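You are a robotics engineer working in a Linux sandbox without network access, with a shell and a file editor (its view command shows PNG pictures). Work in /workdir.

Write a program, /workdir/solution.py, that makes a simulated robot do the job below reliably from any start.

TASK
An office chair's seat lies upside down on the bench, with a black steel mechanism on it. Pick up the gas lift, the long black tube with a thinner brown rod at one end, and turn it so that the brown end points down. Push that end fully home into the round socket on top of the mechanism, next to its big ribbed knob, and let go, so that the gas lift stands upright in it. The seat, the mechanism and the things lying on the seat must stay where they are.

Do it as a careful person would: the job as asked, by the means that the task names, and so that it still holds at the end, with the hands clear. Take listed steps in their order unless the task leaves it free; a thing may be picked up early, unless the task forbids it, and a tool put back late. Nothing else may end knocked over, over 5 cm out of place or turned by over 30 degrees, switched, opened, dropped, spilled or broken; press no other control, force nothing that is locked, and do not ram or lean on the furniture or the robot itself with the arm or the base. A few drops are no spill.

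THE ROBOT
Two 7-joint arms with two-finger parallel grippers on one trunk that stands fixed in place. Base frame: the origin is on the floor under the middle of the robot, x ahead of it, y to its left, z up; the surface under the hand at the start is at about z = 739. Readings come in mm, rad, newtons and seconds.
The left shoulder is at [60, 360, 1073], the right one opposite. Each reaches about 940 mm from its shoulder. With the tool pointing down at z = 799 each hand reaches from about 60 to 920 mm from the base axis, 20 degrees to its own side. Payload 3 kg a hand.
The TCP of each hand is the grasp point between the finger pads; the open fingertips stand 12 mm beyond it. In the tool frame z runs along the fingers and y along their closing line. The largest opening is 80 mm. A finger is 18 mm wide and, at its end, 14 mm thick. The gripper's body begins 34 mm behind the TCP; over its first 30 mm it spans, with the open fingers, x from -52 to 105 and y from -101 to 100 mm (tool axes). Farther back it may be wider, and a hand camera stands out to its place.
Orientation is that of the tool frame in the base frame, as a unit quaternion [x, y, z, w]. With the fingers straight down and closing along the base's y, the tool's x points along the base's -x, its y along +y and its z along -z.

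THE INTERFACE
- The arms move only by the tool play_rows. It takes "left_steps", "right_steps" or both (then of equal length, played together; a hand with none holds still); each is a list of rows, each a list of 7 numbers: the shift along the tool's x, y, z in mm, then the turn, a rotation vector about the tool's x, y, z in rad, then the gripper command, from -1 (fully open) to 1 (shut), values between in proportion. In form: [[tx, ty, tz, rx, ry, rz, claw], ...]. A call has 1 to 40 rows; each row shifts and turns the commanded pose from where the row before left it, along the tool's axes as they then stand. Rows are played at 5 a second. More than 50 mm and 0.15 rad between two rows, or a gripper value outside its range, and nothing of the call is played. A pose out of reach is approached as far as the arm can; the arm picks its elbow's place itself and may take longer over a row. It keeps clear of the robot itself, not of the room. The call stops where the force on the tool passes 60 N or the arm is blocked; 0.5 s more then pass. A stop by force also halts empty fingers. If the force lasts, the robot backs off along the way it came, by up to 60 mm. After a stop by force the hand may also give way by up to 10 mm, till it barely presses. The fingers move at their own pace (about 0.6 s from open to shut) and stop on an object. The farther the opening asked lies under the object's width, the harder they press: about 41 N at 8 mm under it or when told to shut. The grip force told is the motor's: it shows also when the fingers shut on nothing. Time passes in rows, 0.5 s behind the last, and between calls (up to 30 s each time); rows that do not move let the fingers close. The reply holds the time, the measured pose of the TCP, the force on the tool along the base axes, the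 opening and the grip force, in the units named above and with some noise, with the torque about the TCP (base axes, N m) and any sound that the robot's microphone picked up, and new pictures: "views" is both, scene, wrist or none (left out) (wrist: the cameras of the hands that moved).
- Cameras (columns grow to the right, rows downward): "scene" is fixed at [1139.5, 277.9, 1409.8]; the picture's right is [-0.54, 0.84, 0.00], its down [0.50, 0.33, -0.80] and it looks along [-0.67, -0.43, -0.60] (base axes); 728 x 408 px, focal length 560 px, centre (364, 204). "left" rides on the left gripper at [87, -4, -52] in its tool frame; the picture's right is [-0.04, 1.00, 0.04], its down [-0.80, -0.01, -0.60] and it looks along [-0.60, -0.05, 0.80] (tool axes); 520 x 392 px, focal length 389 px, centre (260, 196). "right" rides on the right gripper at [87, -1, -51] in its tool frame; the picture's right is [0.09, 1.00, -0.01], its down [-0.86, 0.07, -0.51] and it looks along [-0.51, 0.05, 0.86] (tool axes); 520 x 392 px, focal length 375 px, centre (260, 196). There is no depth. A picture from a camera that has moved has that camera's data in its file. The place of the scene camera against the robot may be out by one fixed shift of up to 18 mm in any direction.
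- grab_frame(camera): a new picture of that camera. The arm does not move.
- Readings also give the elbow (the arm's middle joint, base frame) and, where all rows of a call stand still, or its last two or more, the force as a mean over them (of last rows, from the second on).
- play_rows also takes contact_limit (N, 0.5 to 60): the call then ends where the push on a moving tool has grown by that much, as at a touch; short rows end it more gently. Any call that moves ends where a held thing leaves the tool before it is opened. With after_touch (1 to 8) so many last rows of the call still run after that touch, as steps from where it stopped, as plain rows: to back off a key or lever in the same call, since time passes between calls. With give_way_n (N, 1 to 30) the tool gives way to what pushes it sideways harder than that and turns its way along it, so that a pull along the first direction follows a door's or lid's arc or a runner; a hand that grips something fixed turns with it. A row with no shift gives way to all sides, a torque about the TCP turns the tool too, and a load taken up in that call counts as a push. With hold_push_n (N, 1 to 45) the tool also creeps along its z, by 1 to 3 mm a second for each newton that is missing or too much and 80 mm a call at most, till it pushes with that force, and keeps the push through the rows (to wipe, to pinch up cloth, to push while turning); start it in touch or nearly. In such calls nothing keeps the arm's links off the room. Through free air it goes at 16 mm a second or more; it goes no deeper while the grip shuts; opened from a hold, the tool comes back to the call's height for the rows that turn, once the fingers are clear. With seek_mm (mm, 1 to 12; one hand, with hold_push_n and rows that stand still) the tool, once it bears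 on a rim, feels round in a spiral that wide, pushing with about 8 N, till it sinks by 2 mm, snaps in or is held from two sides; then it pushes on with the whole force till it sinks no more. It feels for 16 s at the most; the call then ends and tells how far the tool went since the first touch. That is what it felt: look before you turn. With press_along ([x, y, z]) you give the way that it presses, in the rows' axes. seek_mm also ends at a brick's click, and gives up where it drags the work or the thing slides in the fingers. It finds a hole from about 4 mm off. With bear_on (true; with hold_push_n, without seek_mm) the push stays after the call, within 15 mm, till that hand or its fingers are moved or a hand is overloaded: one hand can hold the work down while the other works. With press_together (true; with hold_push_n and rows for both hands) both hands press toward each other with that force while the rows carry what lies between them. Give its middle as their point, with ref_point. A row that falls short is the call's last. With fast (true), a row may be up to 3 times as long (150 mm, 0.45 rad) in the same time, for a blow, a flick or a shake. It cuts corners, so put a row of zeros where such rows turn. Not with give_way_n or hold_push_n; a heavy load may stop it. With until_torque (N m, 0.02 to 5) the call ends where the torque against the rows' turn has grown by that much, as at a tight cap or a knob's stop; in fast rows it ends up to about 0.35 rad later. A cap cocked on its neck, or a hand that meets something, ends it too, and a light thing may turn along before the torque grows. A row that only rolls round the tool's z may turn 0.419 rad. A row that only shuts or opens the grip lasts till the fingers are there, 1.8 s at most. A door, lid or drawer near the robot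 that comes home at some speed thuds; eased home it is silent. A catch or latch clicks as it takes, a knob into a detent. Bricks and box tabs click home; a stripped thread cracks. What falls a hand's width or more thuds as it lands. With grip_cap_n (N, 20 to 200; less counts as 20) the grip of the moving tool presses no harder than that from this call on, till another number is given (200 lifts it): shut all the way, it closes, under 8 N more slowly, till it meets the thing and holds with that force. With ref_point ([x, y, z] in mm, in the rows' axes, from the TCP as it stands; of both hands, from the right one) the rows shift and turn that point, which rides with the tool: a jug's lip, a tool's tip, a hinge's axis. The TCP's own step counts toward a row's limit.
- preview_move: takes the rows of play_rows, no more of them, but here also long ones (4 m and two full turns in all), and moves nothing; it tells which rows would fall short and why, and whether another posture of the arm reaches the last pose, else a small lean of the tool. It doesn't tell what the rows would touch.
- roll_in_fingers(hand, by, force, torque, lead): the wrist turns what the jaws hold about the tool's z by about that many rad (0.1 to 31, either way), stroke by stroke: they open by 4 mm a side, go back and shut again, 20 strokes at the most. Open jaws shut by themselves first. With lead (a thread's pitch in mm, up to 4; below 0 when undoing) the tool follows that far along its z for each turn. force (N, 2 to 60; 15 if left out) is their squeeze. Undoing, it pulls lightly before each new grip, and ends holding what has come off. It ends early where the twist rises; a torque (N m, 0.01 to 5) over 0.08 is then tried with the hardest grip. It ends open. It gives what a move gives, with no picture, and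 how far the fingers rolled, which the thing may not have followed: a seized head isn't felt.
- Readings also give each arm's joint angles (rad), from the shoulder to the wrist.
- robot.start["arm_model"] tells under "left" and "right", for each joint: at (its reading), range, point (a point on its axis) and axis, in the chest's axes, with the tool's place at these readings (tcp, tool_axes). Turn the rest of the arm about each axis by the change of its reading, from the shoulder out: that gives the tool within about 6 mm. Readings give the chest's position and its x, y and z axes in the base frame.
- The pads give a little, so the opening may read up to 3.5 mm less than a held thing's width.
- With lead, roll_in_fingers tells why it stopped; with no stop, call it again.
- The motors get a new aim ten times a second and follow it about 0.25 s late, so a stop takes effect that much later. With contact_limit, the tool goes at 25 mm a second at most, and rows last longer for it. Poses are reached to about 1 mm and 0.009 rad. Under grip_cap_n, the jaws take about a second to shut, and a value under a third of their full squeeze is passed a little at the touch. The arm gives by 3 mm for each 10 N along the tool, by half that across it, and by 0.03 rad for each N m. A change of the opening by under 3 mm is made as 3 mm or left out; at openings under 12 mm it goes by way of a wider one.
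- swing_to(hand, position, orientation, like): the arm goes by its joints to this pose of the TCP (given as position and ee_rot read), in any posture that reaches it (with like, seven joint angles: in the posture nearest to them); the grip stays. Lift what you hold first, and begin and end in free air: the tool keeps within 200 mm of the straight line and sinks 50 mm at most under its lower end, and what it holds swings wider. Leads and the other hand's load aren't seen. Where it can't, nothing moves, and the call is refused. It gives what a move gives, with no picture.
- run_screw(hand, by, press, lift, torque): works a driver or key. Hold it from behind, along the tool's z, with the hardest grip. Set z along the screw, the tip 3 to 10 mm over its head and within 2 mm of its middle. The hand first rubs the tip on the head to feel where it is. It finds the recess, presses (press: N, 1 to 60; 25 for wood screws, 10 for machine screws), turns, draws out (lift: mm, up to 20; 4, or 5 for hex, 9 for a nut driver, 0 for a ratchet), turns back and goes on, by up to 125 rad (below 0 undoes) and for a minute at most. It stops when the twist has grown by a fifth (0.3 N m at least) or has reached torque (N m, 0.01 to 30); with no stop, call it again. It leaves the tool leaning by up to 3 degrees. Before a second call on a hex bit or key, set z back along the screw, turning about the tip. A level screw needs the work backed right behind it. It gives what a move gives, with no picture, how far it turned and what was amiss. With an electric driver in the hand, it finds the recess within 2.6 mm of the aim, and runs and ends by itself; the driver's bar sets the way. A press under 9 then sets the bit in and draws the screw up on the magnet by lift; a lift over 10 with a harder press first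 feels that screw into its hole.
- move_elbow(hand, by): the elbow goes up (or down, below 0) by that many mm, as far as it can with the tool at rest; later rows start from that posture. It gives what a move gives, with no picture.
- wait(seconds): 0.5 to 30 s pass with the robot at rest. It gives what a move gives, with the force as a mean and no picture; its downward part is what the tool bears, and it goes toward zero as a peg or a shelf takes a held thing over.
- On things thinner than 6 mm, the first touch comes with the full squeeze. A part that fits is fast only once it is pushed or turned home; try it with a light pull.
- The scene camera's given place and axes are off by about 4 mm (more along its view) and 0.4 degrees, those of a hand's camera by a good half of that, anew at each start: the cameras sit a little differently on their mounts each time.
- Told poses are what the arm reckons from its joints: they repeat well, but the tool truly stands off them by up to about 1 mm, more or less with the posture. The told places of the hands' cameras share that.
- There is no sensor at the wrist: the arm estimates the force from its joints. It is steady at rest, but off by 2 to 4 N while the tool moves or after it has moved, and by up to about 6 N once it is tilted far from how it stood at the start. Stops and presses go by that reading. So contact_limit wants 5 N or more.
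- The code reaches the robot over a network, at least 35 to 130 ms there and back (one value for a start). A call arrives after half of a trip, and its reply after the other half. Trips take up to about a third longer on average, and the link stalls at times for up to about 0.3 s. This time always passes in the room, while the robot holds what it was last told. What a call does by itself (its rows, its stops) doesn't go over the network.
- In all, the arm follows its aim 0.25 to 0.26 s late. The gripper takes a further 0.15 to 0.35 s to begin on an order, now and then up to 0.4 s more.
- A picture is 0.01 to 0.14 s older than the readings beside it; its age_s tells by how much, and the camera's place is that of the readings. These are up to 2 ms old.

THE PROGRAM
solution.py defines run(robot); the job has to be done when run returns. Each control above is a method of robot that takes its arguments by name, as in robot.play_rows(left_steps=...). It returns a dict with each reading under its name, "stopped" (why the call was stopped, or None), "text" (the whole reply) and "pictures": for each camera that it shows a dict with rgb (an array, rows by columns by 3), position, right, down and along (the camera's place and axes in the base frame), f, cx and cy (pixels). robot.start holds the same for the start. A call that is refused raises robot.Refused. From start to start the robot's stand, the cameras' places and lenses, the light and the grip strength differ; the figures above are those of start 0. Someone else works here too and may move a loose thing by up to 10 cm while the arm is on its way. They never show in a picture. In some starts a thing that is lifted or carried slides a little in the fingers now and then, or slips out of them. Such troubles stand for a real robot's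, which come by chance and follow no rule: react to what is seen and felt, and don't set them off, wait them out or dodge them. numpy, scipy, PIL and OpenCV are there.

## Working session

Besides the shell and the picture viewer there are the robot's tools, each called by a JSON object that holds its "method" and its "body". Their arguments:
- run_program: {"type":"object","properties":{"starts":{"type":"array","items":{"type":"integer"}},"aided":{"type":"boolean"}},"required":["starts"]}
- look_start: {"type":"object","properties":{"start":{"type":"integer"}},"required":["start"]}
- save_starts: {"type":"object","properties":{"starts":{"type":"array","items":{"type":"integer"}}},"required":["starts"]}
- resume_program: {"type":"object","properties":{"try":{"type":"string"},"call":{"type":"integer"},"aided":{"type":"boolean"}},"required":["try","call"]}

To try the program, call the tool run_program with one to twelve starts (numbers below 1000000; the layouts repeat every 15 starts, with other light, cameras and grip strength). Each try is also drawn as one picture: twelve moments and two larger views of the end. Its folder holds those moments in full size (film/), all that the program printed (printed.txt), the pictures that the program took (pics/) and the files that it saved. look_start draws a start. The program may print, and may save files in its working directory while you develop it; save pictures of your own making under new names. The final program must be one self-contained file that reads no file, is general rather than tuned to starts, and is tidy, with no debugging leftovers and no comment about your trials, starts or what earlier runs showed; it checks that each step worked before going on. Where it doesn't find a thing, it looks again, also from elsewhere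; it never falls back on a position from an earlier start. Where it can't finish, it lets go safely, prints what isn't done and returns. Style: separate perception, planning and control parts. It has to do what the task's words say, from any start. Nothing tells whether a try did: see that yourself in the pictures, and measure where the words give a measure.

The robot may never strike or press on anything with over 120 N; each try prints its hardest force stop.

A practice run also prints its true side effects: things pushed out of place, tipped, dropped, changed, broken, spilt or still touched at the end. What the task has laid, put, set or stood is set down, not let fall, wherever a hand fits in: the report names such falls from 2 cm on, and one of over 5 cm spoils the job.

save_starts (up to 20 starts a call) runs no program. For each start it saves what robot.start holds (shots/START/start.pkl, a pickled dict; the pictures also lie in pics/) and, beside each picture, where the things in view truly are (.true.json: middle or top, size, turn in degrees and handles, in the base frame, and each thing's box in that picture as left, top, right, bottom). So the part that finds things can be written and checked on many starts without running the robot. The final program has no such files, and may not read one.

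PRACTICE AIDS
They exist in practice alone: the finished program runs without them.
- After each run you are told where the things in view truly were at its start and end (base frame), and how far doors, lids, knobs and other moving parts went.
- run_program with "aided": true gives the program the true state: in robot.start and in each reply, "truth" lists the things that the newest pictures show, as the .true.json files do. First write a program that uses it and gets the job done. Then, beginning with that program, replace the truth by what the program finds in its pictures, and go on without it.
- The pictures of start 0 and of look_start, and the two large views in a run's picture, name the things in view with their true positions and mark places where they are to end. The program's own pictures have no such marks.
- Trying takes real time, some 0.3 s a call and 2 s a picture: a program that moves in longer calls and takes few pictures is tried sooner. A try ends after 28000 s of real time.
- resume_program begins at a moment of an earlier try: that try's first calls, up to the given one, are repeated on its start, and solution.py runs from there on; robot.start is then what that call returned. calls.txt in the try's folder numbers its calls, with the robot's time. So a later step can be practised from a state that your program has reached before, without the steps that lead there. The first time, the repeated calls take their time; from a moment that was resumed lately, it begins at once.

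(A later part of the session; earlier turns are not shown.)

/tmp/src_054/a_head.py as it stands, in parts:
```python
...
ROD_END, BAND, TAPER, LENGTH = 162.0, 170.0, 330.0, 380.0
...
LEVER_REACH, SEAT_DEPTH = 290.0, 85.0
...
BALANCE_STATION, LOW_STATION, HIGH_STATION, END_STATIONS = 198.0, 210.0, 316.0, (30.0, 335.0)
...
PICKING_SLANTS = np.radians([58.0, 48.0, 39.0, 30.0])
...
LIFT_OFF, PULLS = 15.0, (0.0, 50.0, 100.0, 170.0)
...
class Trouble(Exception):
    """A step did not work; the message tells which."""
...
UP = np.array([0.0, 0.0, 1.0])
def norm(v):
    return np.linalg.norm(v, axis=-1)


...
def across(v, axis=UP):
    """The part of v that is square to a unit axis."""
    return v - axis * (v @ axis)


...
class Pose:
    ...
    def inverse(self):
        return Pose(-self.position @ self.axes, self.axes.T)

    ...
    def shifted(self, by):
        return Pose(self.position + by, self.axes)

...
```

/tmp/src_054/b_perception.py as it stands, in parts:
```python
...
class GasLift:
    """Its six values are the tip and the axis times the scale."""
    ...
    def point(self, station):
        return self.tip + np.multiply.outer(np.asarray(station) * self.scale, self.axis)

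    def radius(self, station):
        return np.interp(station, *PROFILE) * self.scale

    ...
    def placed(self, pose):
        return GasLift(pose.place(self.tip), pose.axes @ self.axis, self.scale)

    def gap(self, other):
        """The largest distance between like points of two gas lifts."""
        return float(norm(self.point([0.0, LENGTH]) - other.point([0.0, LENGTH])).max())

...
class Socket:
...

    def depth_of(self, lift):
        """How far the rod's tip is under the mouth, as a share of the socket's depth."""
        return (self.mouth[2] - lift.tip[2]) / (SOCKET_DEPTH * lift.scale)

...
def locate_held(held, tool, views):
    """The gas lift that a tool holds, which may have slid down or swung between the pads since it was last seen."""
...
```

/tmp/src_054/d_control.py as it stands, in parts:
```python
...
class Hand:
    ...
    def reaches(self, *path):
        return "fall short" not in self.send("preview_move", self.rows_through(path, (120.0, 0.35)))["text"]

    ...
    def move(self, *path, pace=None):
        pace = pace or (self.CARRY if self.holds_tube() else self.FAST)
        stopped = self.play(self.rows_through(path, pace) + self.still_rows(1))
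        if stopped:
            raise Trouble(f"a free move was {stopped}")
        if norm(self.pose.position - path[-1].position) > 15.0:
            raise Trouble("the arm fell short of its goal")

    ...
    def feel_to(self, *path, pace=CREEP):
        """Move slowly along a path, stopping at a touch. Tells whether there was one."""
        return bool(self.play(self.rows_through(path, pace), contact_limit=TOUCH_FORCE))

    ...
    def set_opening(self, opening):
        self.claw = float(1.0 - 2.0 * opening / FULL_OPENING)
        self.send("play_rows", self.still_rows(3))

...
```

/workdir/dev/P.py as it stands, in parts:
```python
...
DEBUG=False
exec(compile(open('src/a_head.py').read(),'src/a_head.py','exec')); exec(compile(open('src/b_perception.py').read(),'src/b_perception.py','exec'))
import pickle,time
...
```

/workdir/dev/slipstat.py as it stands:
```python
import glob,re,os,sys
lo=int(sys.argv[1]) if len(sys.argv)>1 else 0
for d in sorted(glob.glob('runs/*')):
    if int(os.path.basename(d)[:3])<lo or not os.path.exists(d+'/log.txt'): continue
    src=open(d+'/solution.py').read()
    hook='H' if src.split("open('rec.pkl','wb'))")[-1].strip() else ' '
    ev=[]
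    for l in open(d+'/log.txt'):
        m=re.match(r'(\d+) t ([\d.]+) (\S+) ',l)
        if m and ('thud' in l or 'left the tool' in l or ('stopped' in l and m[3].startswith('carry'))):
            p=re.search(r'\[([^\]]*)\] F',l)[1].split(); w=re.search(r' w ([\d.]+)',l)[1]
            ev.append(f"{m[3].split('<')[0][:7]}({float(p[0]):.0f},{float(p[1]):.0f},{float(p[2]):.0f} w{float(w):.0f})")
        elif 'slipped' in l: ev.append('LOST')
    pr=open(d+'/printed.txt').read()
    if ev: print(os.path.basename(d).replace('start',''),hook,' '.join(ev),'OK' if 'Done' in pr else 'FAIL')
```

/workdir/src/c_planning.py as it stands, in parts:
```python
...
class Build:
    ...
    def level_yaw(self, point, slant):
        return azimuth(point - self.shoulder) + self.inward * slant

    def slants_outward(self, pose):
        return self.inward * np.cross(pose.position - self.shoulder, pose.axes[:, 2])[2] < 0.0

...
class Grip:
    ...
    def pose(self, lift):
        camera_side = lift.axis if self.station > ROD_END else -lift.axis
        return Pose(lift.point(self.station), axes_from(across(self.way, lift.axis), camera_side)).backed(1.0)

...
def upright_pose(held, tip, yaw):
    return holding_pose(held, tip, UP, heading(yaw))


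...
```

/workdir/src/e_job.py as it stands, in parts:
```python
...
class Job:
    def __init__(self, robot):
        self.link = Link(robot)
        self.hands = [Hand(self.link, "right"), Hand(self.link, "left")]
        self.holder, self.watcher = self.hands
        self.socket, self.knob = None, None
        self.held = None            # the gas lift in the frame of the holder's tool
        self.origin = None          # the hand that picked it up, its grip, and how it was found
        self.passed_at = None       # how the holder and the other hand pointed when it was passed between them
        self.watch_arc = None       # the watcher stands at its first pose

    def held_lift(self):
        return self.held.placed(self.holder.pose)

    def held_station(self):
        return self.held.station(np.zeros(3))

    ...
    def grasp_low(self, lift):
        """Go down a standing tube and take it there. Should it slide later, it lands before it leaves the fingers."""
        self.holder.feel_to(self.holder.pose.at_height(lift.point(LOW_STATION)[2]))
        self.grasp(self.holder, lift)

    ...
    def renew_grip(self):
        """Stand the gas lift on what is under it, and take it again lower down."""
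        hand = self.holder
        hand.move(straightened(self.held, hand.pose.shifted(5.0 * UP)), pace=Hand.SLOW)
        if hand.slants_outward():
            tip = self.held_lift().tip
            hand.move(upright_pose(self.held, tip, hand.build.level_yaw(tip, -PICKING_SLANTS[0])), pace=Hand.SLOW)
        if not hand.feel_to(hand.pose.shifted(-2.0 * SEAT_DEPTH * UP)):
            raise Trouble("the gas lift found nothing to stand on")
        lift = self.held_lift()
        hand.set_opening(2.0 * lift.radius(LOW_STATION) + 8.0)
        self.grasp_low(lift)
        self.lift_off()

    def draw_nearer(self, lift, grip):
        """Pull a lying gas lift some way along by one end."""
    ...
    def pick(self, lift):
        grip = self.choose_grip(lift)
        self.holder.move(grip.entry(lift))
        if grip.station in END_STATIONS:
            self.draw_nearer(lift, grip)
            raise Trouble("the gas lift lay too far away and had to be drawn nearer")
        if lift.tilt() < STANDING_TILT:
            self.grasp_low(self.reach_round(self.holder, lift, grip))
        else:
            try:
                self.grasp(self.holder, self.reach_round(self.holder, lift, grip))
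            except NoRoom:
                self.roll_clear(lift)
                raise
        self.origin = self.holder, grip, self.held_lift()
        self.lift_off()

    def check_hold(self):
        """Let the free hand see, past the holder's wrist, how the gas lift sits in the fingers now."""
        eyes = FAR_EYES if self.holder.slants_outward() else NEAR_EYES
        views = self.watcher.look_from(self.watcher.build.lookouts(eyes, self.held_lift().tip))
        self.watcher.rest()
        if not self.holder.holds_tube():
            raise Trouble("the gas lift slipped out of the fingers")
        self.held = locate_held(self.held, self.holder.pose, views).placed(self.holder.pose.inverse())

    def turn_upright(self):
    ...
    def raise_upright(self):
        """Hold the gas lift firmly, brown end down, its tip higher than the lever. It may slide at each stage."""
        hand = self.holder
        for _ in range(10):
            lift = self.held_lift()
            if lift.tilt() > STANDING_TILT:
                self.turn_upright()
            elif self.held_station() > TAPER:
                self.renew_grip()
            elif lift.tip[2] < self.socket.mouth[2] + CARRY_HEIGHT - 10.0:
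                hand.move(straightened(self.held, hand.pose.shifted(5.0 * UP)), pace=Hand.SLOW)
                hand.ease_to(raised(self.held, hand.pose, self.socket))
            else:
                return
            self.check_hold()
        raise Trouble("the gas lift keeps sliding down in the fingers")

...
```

View /workdir/runs/055_start230/film.png

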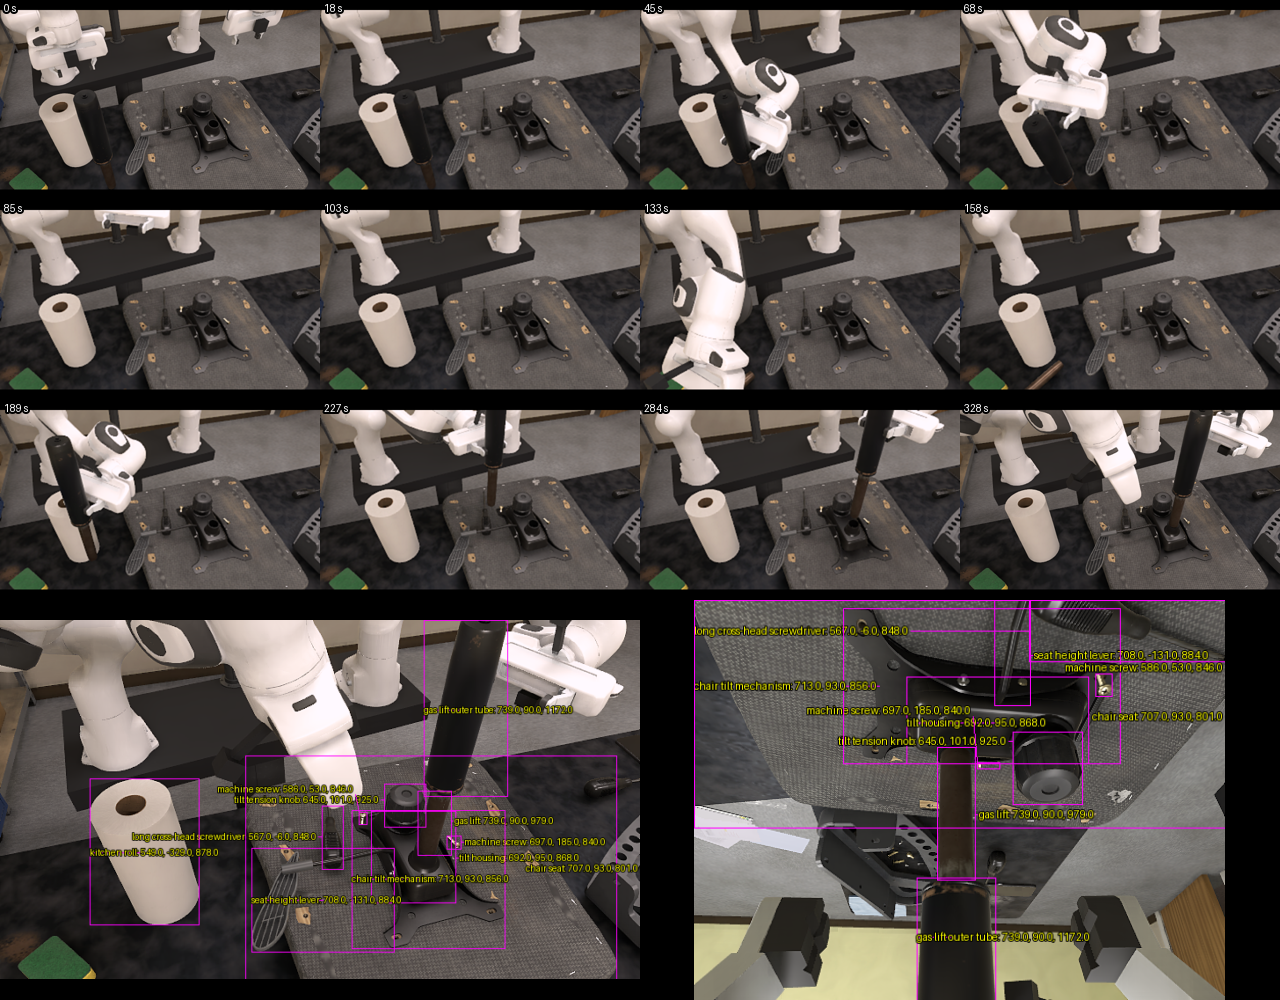

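```bash
cd /workdir && sed -n '24,47p' runs/055_start230/log.txt | cut -c1-330 | sed 's/ q \[[^]]*\]//'; python dev/slipstat.py 40 | tail -50
```

```text
29   look right #9
    >> follow_gas_lift lift [ 726.91 -267.77  765.46] ax [ 0.89 -0.52 57.29] k 1.021
30 t 36.7 reach_round<pick play_ r {'contact_limit': 8.0} [ 689.6 -220.2 1089. ] F [-1.9  1.6  6.1] w 79.9   
31   look right #10
    >> follow_gas_lift lift [ 726.52 -265.52  764.76] ax [ 0.81 -0.69 57.29] k 1.024
32 t 40.0 reach_round<pick play_ r {'contact_limit': 8.0} [ 730.8 -270.1 1087.6] F [ 0.1 -1.   4.1] w 79.9   
33 t 45.0 grasp_low<pick play_ r {'contact_limit': 8.0} [ 730.7 -270.1  979.9] F [-0.5  0.3  6.8] w 79.9   
34 t 46.5 grasp<grasp_low play_ r  [ 730.8 -269.6  980.1] F [ 0.5 -0.8  7. ] w 52.7   
35 t 47.7 lift_off<pick play_ r  [ 730.3 -269.8  994.2] F [ 1.4 -0.3 -6.2] w 52.7   
36 t 48.7 raise_upright play_ r  [ 730.6 -269.8  999.9] F [ 0.8 -0.1 -4.1] w 52.7   
37 t 54.9 raise_upright play_ r {'contact_limit': 8.0} [ 730.6 -269.4 1138.6] F [-0.1  0.8 -4.4] w 52.7   
39 t 57.9 check_hold<raise_upright play_ l  [ 695.9  335.3 1259.7] F [-0.9  0.9 -0.4] w 79.9   
40   look left #11
42 t 59.5 check_hold<raise_upright play_ l  [ 772.7  334.7 1192.1] F [-2.7  0.2  1.1] w 79.9   
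43   look left #12
45 t 61.1 check_hold<raise_upright play_ l  [ 696.3  336.8 1156.4] F [-0.2  0.6  1. ] w 79.9   
46   look left #13
48 t 64.2 check_hold<raise_upright play_ l  [ 429.3  359.5 1252.7] F [-1.4 -0.4  0.6] w 79.9   
    >> locate_held lift [ 730.84 -272.9   915.24] ax [-0.78  1.1  57.28] k 1.074
51 t 67.6 carry<bring_to_socket play_ r {'contact_limit': 8.0} [ 772.3 -270.2 1139. ] F [0.6 0.4 5. ] w 53.7 thud stopped in row 8 (right hand): the force on the tool changed by as much as was asked; the commanded pose now lies on the row's line, as far along as the tool got 
53 t 70.6 check_hold<carry play_ l  [ 701.9  336.6 1261.8] F [-2.3  0.6 -0.7] w 79.9   
54   look left #14
56 t 72.1 check_hold<carry play_ l  [ 779.3  335.4 1191.6] F [-1.9  0.8  1.3] w 79.9   
57   look left #15
040_145   raise_u(714,-166,768 w0) LOST raise_u(725,-195,785 w0) LOST raise_u(685,-171,759 w0) LOST carry(862,-4,1017 w46) OK
040_146   raise_u(662,-66,761 w0) LOST check_h(425,106,1249 w80) carry(790,147,1025 w45) OK
040_151   raise_u(635,-126,866 w0) LOST OK
040_154   carry(854,98,1033 w46) OK
040_156   raise_u(613,-185,750 w23) LOST raise_u(624,-181,767 w0) LOST raise_u(630,-179,780 w0) LOST carry(788,-38,1006 w48) OK
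040_160   carry(867,5,1011 w45) OK
040_161   raise_u(666,-67,763 w8) LOST carry(755,107,1021 w46) OK
040_162   raise_u(689,-137,900 w0) LOST carry(817,-220,1048 w51) LOST FAIL
041_139   raise_u(759,-113,782 w0) LOST raise_u(662,-203,805 w0) LOST FAIL
041_145   carry(774,-8,1008 w45) OK
042_139 H carry(768,-92,960 w13) LOST raise_u(738,-177,958 w45) carry(697,-128,1043 w45) check_h(420,88,1242 w80) LOST FAIL
043_211   carry(784,74,1066 w47) OK
043_214   carry(863,81,1025 w45) OK
043_215   carry(802,-225,987 w48) raise_u(802,-226,1104 w0) LOST carry(873,-228,1099 w46) LOST OK
043_218   LOST clear_e(430,360,1254 w80) raise_u(653,-242,784 w0) LOST raise_u(642,-240,752 w28) LOST OK
043_219   check_h(391,316,1281 w80) OK
043_220   carry(865,34,1024 w45) OK
043_221   carry(672,-18,1013 w46) LOST carry(790,146,1029 w45) OK
044_223   raise_u(781,-277,1088 w51) carry(778,-68,1242 w51) LOST OK
044_224   raise_u(762,-274,1234 w42) raise_u(754,-281,1250 w20) LOST raise_u(749,-277,1314 w18) LOST clear_e(749,-277,1314 w0) pass_ov(680,-355,1255 w72) OK
044_226   turn_up(645,-128,820 w0) LOST OK
044_227   carry(807,-15,1006 w49) carry(805,18,1079 w43) OK
044_229   carry(805,75,1184 w52) OK
044_230   raise_u(731,-269,1248 w42) FAIL
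044_235   carry(868,61,1026 w45) OK
044_236   carry(782,195,1035 w45) OK
045_211 H carry(787,73,1066 w47) FAIL
045_229 H renew_g(862,-170,1225 w52) carry(804,73,1184 w52) put_bac(849,-168,1239 w0) LOST FAIL
046_241   raise_u(813,-116,1011 w47) OK
046_242   turn_up(705,-165,846 w10) LOST turn_up(781,-251,991 w0) LOST carry(882,-193,1002 w47) OK
046_244   carry(862,106,1032 w46) OK
046_250   carry(864,18,1022 w45) OK
047_251   carry(729,137,1185 w52) OK
047_256   turn_up(631,-123,764 w0) LOST turn_up(634,-121,780 w0) LOST OK
047_257   turn_up(662,-157,799 w0) LOST OK
047_259   carry(862,117,1030 w45) OK
047_260   LOST carry(801,-268,1250 w52) LOST OK
049_279   LOST LOST LOST LOST LOST LOST FAIL
052_34   carry(803,118,1199 w53) OK
053_279   turn_up(794,-338,948 w0) LOST clear_e(645,-92,1197 w80) clear_e(640,141,1271 w80) clear_e(429,360,1254 w80) turn_up(481,54,950 w0) LOST turn_up(478,40,953 w0) LOST OK
054_279   turn_up(841,-354,896 w0) LOST carry(723,19,1193 w52) OK
055_1000   carry(876,-112,1141 w54) OK
055_230   carry(772,-270,1139 w54) LOST turn_up(860,-391,1014 w0) LOST carry(692,-49,1210 w53) OK
055_245   check_h(675,341,1152 w80) carry(741,-270,1183 w50) LOST OK
055_278   carry(786,-301,1128 w54) carry(860,-221,1128 w51) OK
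```

```bash
cd /workdir && cp -r src /tmp/src_055 && python - <<'E'
import re
def sub(f,a,b):
    s=open(f).read(); assert s.count(a)==1,(f,a,s.count(a)); open(f,'w').write(s.replace(a,b))
P='src/b_perception.py'; J='src/e_job.py'
sub(P,'''    def gap(self, other):
''','''    def bottom(self):
        """The height of what it stands or lies on."""
        return min(self.tip[2], self.point(BAND)[2] - self.radius(BAND))

    def standing_at(self, level):
        return GasLift(np.r_[self.tip[:2], level], self.axis, self.scale)

    def gap(self, other):
''')
sub(P,'''    def depth_of(self, lift):
''','''    def seat_is_under(self, lift):
        return norm(across(lift.tip - self.mouth)) < LEVER_REACH * lift.scale

    def depth_of(self, lift):
''')
sub(J,'''        self.socket, self.knob = None, None
''','''        self.socket, self.knob, self.bench_level = None, None, None
''')
sub(J,'''        if hand.slants_outward():
            tip = self.held_lift().tip
            hand.move(upright_pose(self.held, tip, hand.build.level_yaw(tip, -PICKING_SLANTS[0])), pace=Hand.SLOW)
        if not hand.feel_to(hand.pose.shifted(-2.0 * SEAT_DEPTH * UP)):
            raise Trouble("the gas lift found nothing to stand on")
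        lift = self.held_lift()
        hand.set_opening(2.0 * lift.radius(LOW_STATION) + 8.0)
        self.grasp_low(lift)
''','''        tip = self.held_lift().tip
        from_seat = upright_pose(self.held, tip, hand.build.level_yaw(tip, -PICKING_SLANTS[0]))
        if hand.slants_outward() and hand.reaches(from_seat):
            hand.move(from_seat, pace=Hand.SLOW)
        if not hand.feel_to(hand.pose.shifted(-2.0 * SEAT_DEPTH * UP)):
            raise Trouble("the gas lift found nothing to stand on")
        lift = self.held_lift()
        hand.set_opening(2.0 * lift.radius(LOW_STATION) + 8.0)
        self.grasp_low(lift if self.socket.seat_is_under(lift) else lift.standing_at(self.bench_level))
''')
sub(J,'''        self.origin = self.holder, grip, self.held_lift()
''','''        self.origin = self.holder, grip, self.held_lift()
        self.bench_level = self.held_lift().bottom()
''')
sub(J,'''        """Let the free hand see, past the holder's wrist, how the gas lift sits in the fingers now."""
''','''        """Let the free hand see, past the holder's wrist, how the gas lift sits in the fingers now.

        A rod that is hidden behind the seat has slid down to the bench."""
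''')
sub(J,'''        self.held = locate_held(self.held, self.holder.pose, views).placed(self.holder.pose.inverse())
''','''        try:
            lift = locate_held(self.held, self.holder.pose, views)
        except Trouble:
            if self.socket.seat_is_under(self.held_lift()):
                raise
            lift = self.held_lift().standing_at(self.bench_level)
        self.held = lift.placed(self.holder.pose.inverse())
''')
sub(J,'''            elif self.held_station() > TAPER:
                self.renew_grip()
''','''            elif self.held_station() > TAPER or lift.tip[2] < self.bench_level + LIFT_OFF / 2.0:
                self.renew_grip()
                continue
''')
E
./mk.sh dev/wrap.py; for s in 278 1000; do grep -n "renew_grip" runs/055_start$s/log.txt | cut -c1-150; done; dev/T 055_start49 "lift_off|grasp|TROUBLE"
```

```text
1489 solution.py
65:80 t 102.8 renew_grip<raise_upright play_ r  [ 860.3 -221.4 1135.7] F [ 7.2  0.2 -3.3] w 51.0 q [ 0.13  0.5   0.12  1.59 -2.42  0.76 -0.66]   
66:81 t 106.8 renew_grip<raise_upright play_ r  [ 864.  -218.4 1135.5] F [ 7.4 -1.7 -2.5] w 51.0 q [ 0.29  0.73  0.14  1.29 -1.86  1.34 -1.09]   
67:82 t 108.2 renew_grip<raise_upright play_ r {'contact_limit': 8.0} [ 864.7 -218.7 1128.8] F [6.9 0.  2.6] w 51.0 q [ 0.29  0.74  0.14  1.29 -1.86  
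68:83 t 110.1 renew_grip<raise_upright play_ r  [ 864.6 -218.8 1128.9] F [ 7.2 -1.2  7.3] w 62.0 q [ 0.29  0.74  0.14  1.29 -1.86  1.34 -1.08]   
69:84 t 116.1 grasp_low<renew_grip play_ r {'contact_limit': 8.0} [ 863.9 -218.4  995.9] F [ 6.4 -0.7  7.8] w 62.0 q [ 0.33  0.93  0.09  1.27 -1.89  1
71:86 t 119.0 lift_off<renew_grip play_ r  [ 865.  -219.1 1011.1] F [ 6.5 -0.7 -2.8] w 53.2 q [ 0.33  0.91  0.09  1.27 -1.87  1.37 -0.93]   
33 grasp_low<pick r C [ 858.1 -168.2 964.5] F [-1.2 -2.5 0.6] w 80.0 
34 grasp<grasp_low r [ 858.1 -168.2 964.8] F [-1.3 -3.5 1. ] w 53.1 
35 lift_off<pick r [ 858.4 -167.9 980.7] F [-2. -3. 2.9] w 53.1 
36 lift_off<pick r [ 857.9 -168.7 979.7] F [-3.2 -4.8 0.3] w 80.0 
37 lift_off<pick r [ 814.7 -126.1 980.2] F [-0.2 -6.3 2. ] w 80.0 
38 lift_off<pick r [ 693.1 -7.7 1065.5] F [-2. -4. 1.7] w 80.0 
!! TROUBLE the gas lift did not come up with the fingers
76 grasp_low<pick r C [ 856.7 -168.7 966.3] F [-1.3 -5. 0.5] w 80.0 
77 grasp<grasp_low r [ 856.8 -168.6 966.5] F [-0.5 -4.2 0.9] w 53.2 
78 lift_off<pick r [ 856.5 -169. 981.2] F [ -0.3 -4.4 -10.9] w 53.2 
118 grasp<settle r [ 797.3 187.3 1094.1] F [-3.6 -3.4 2.1] w 53.1 
```

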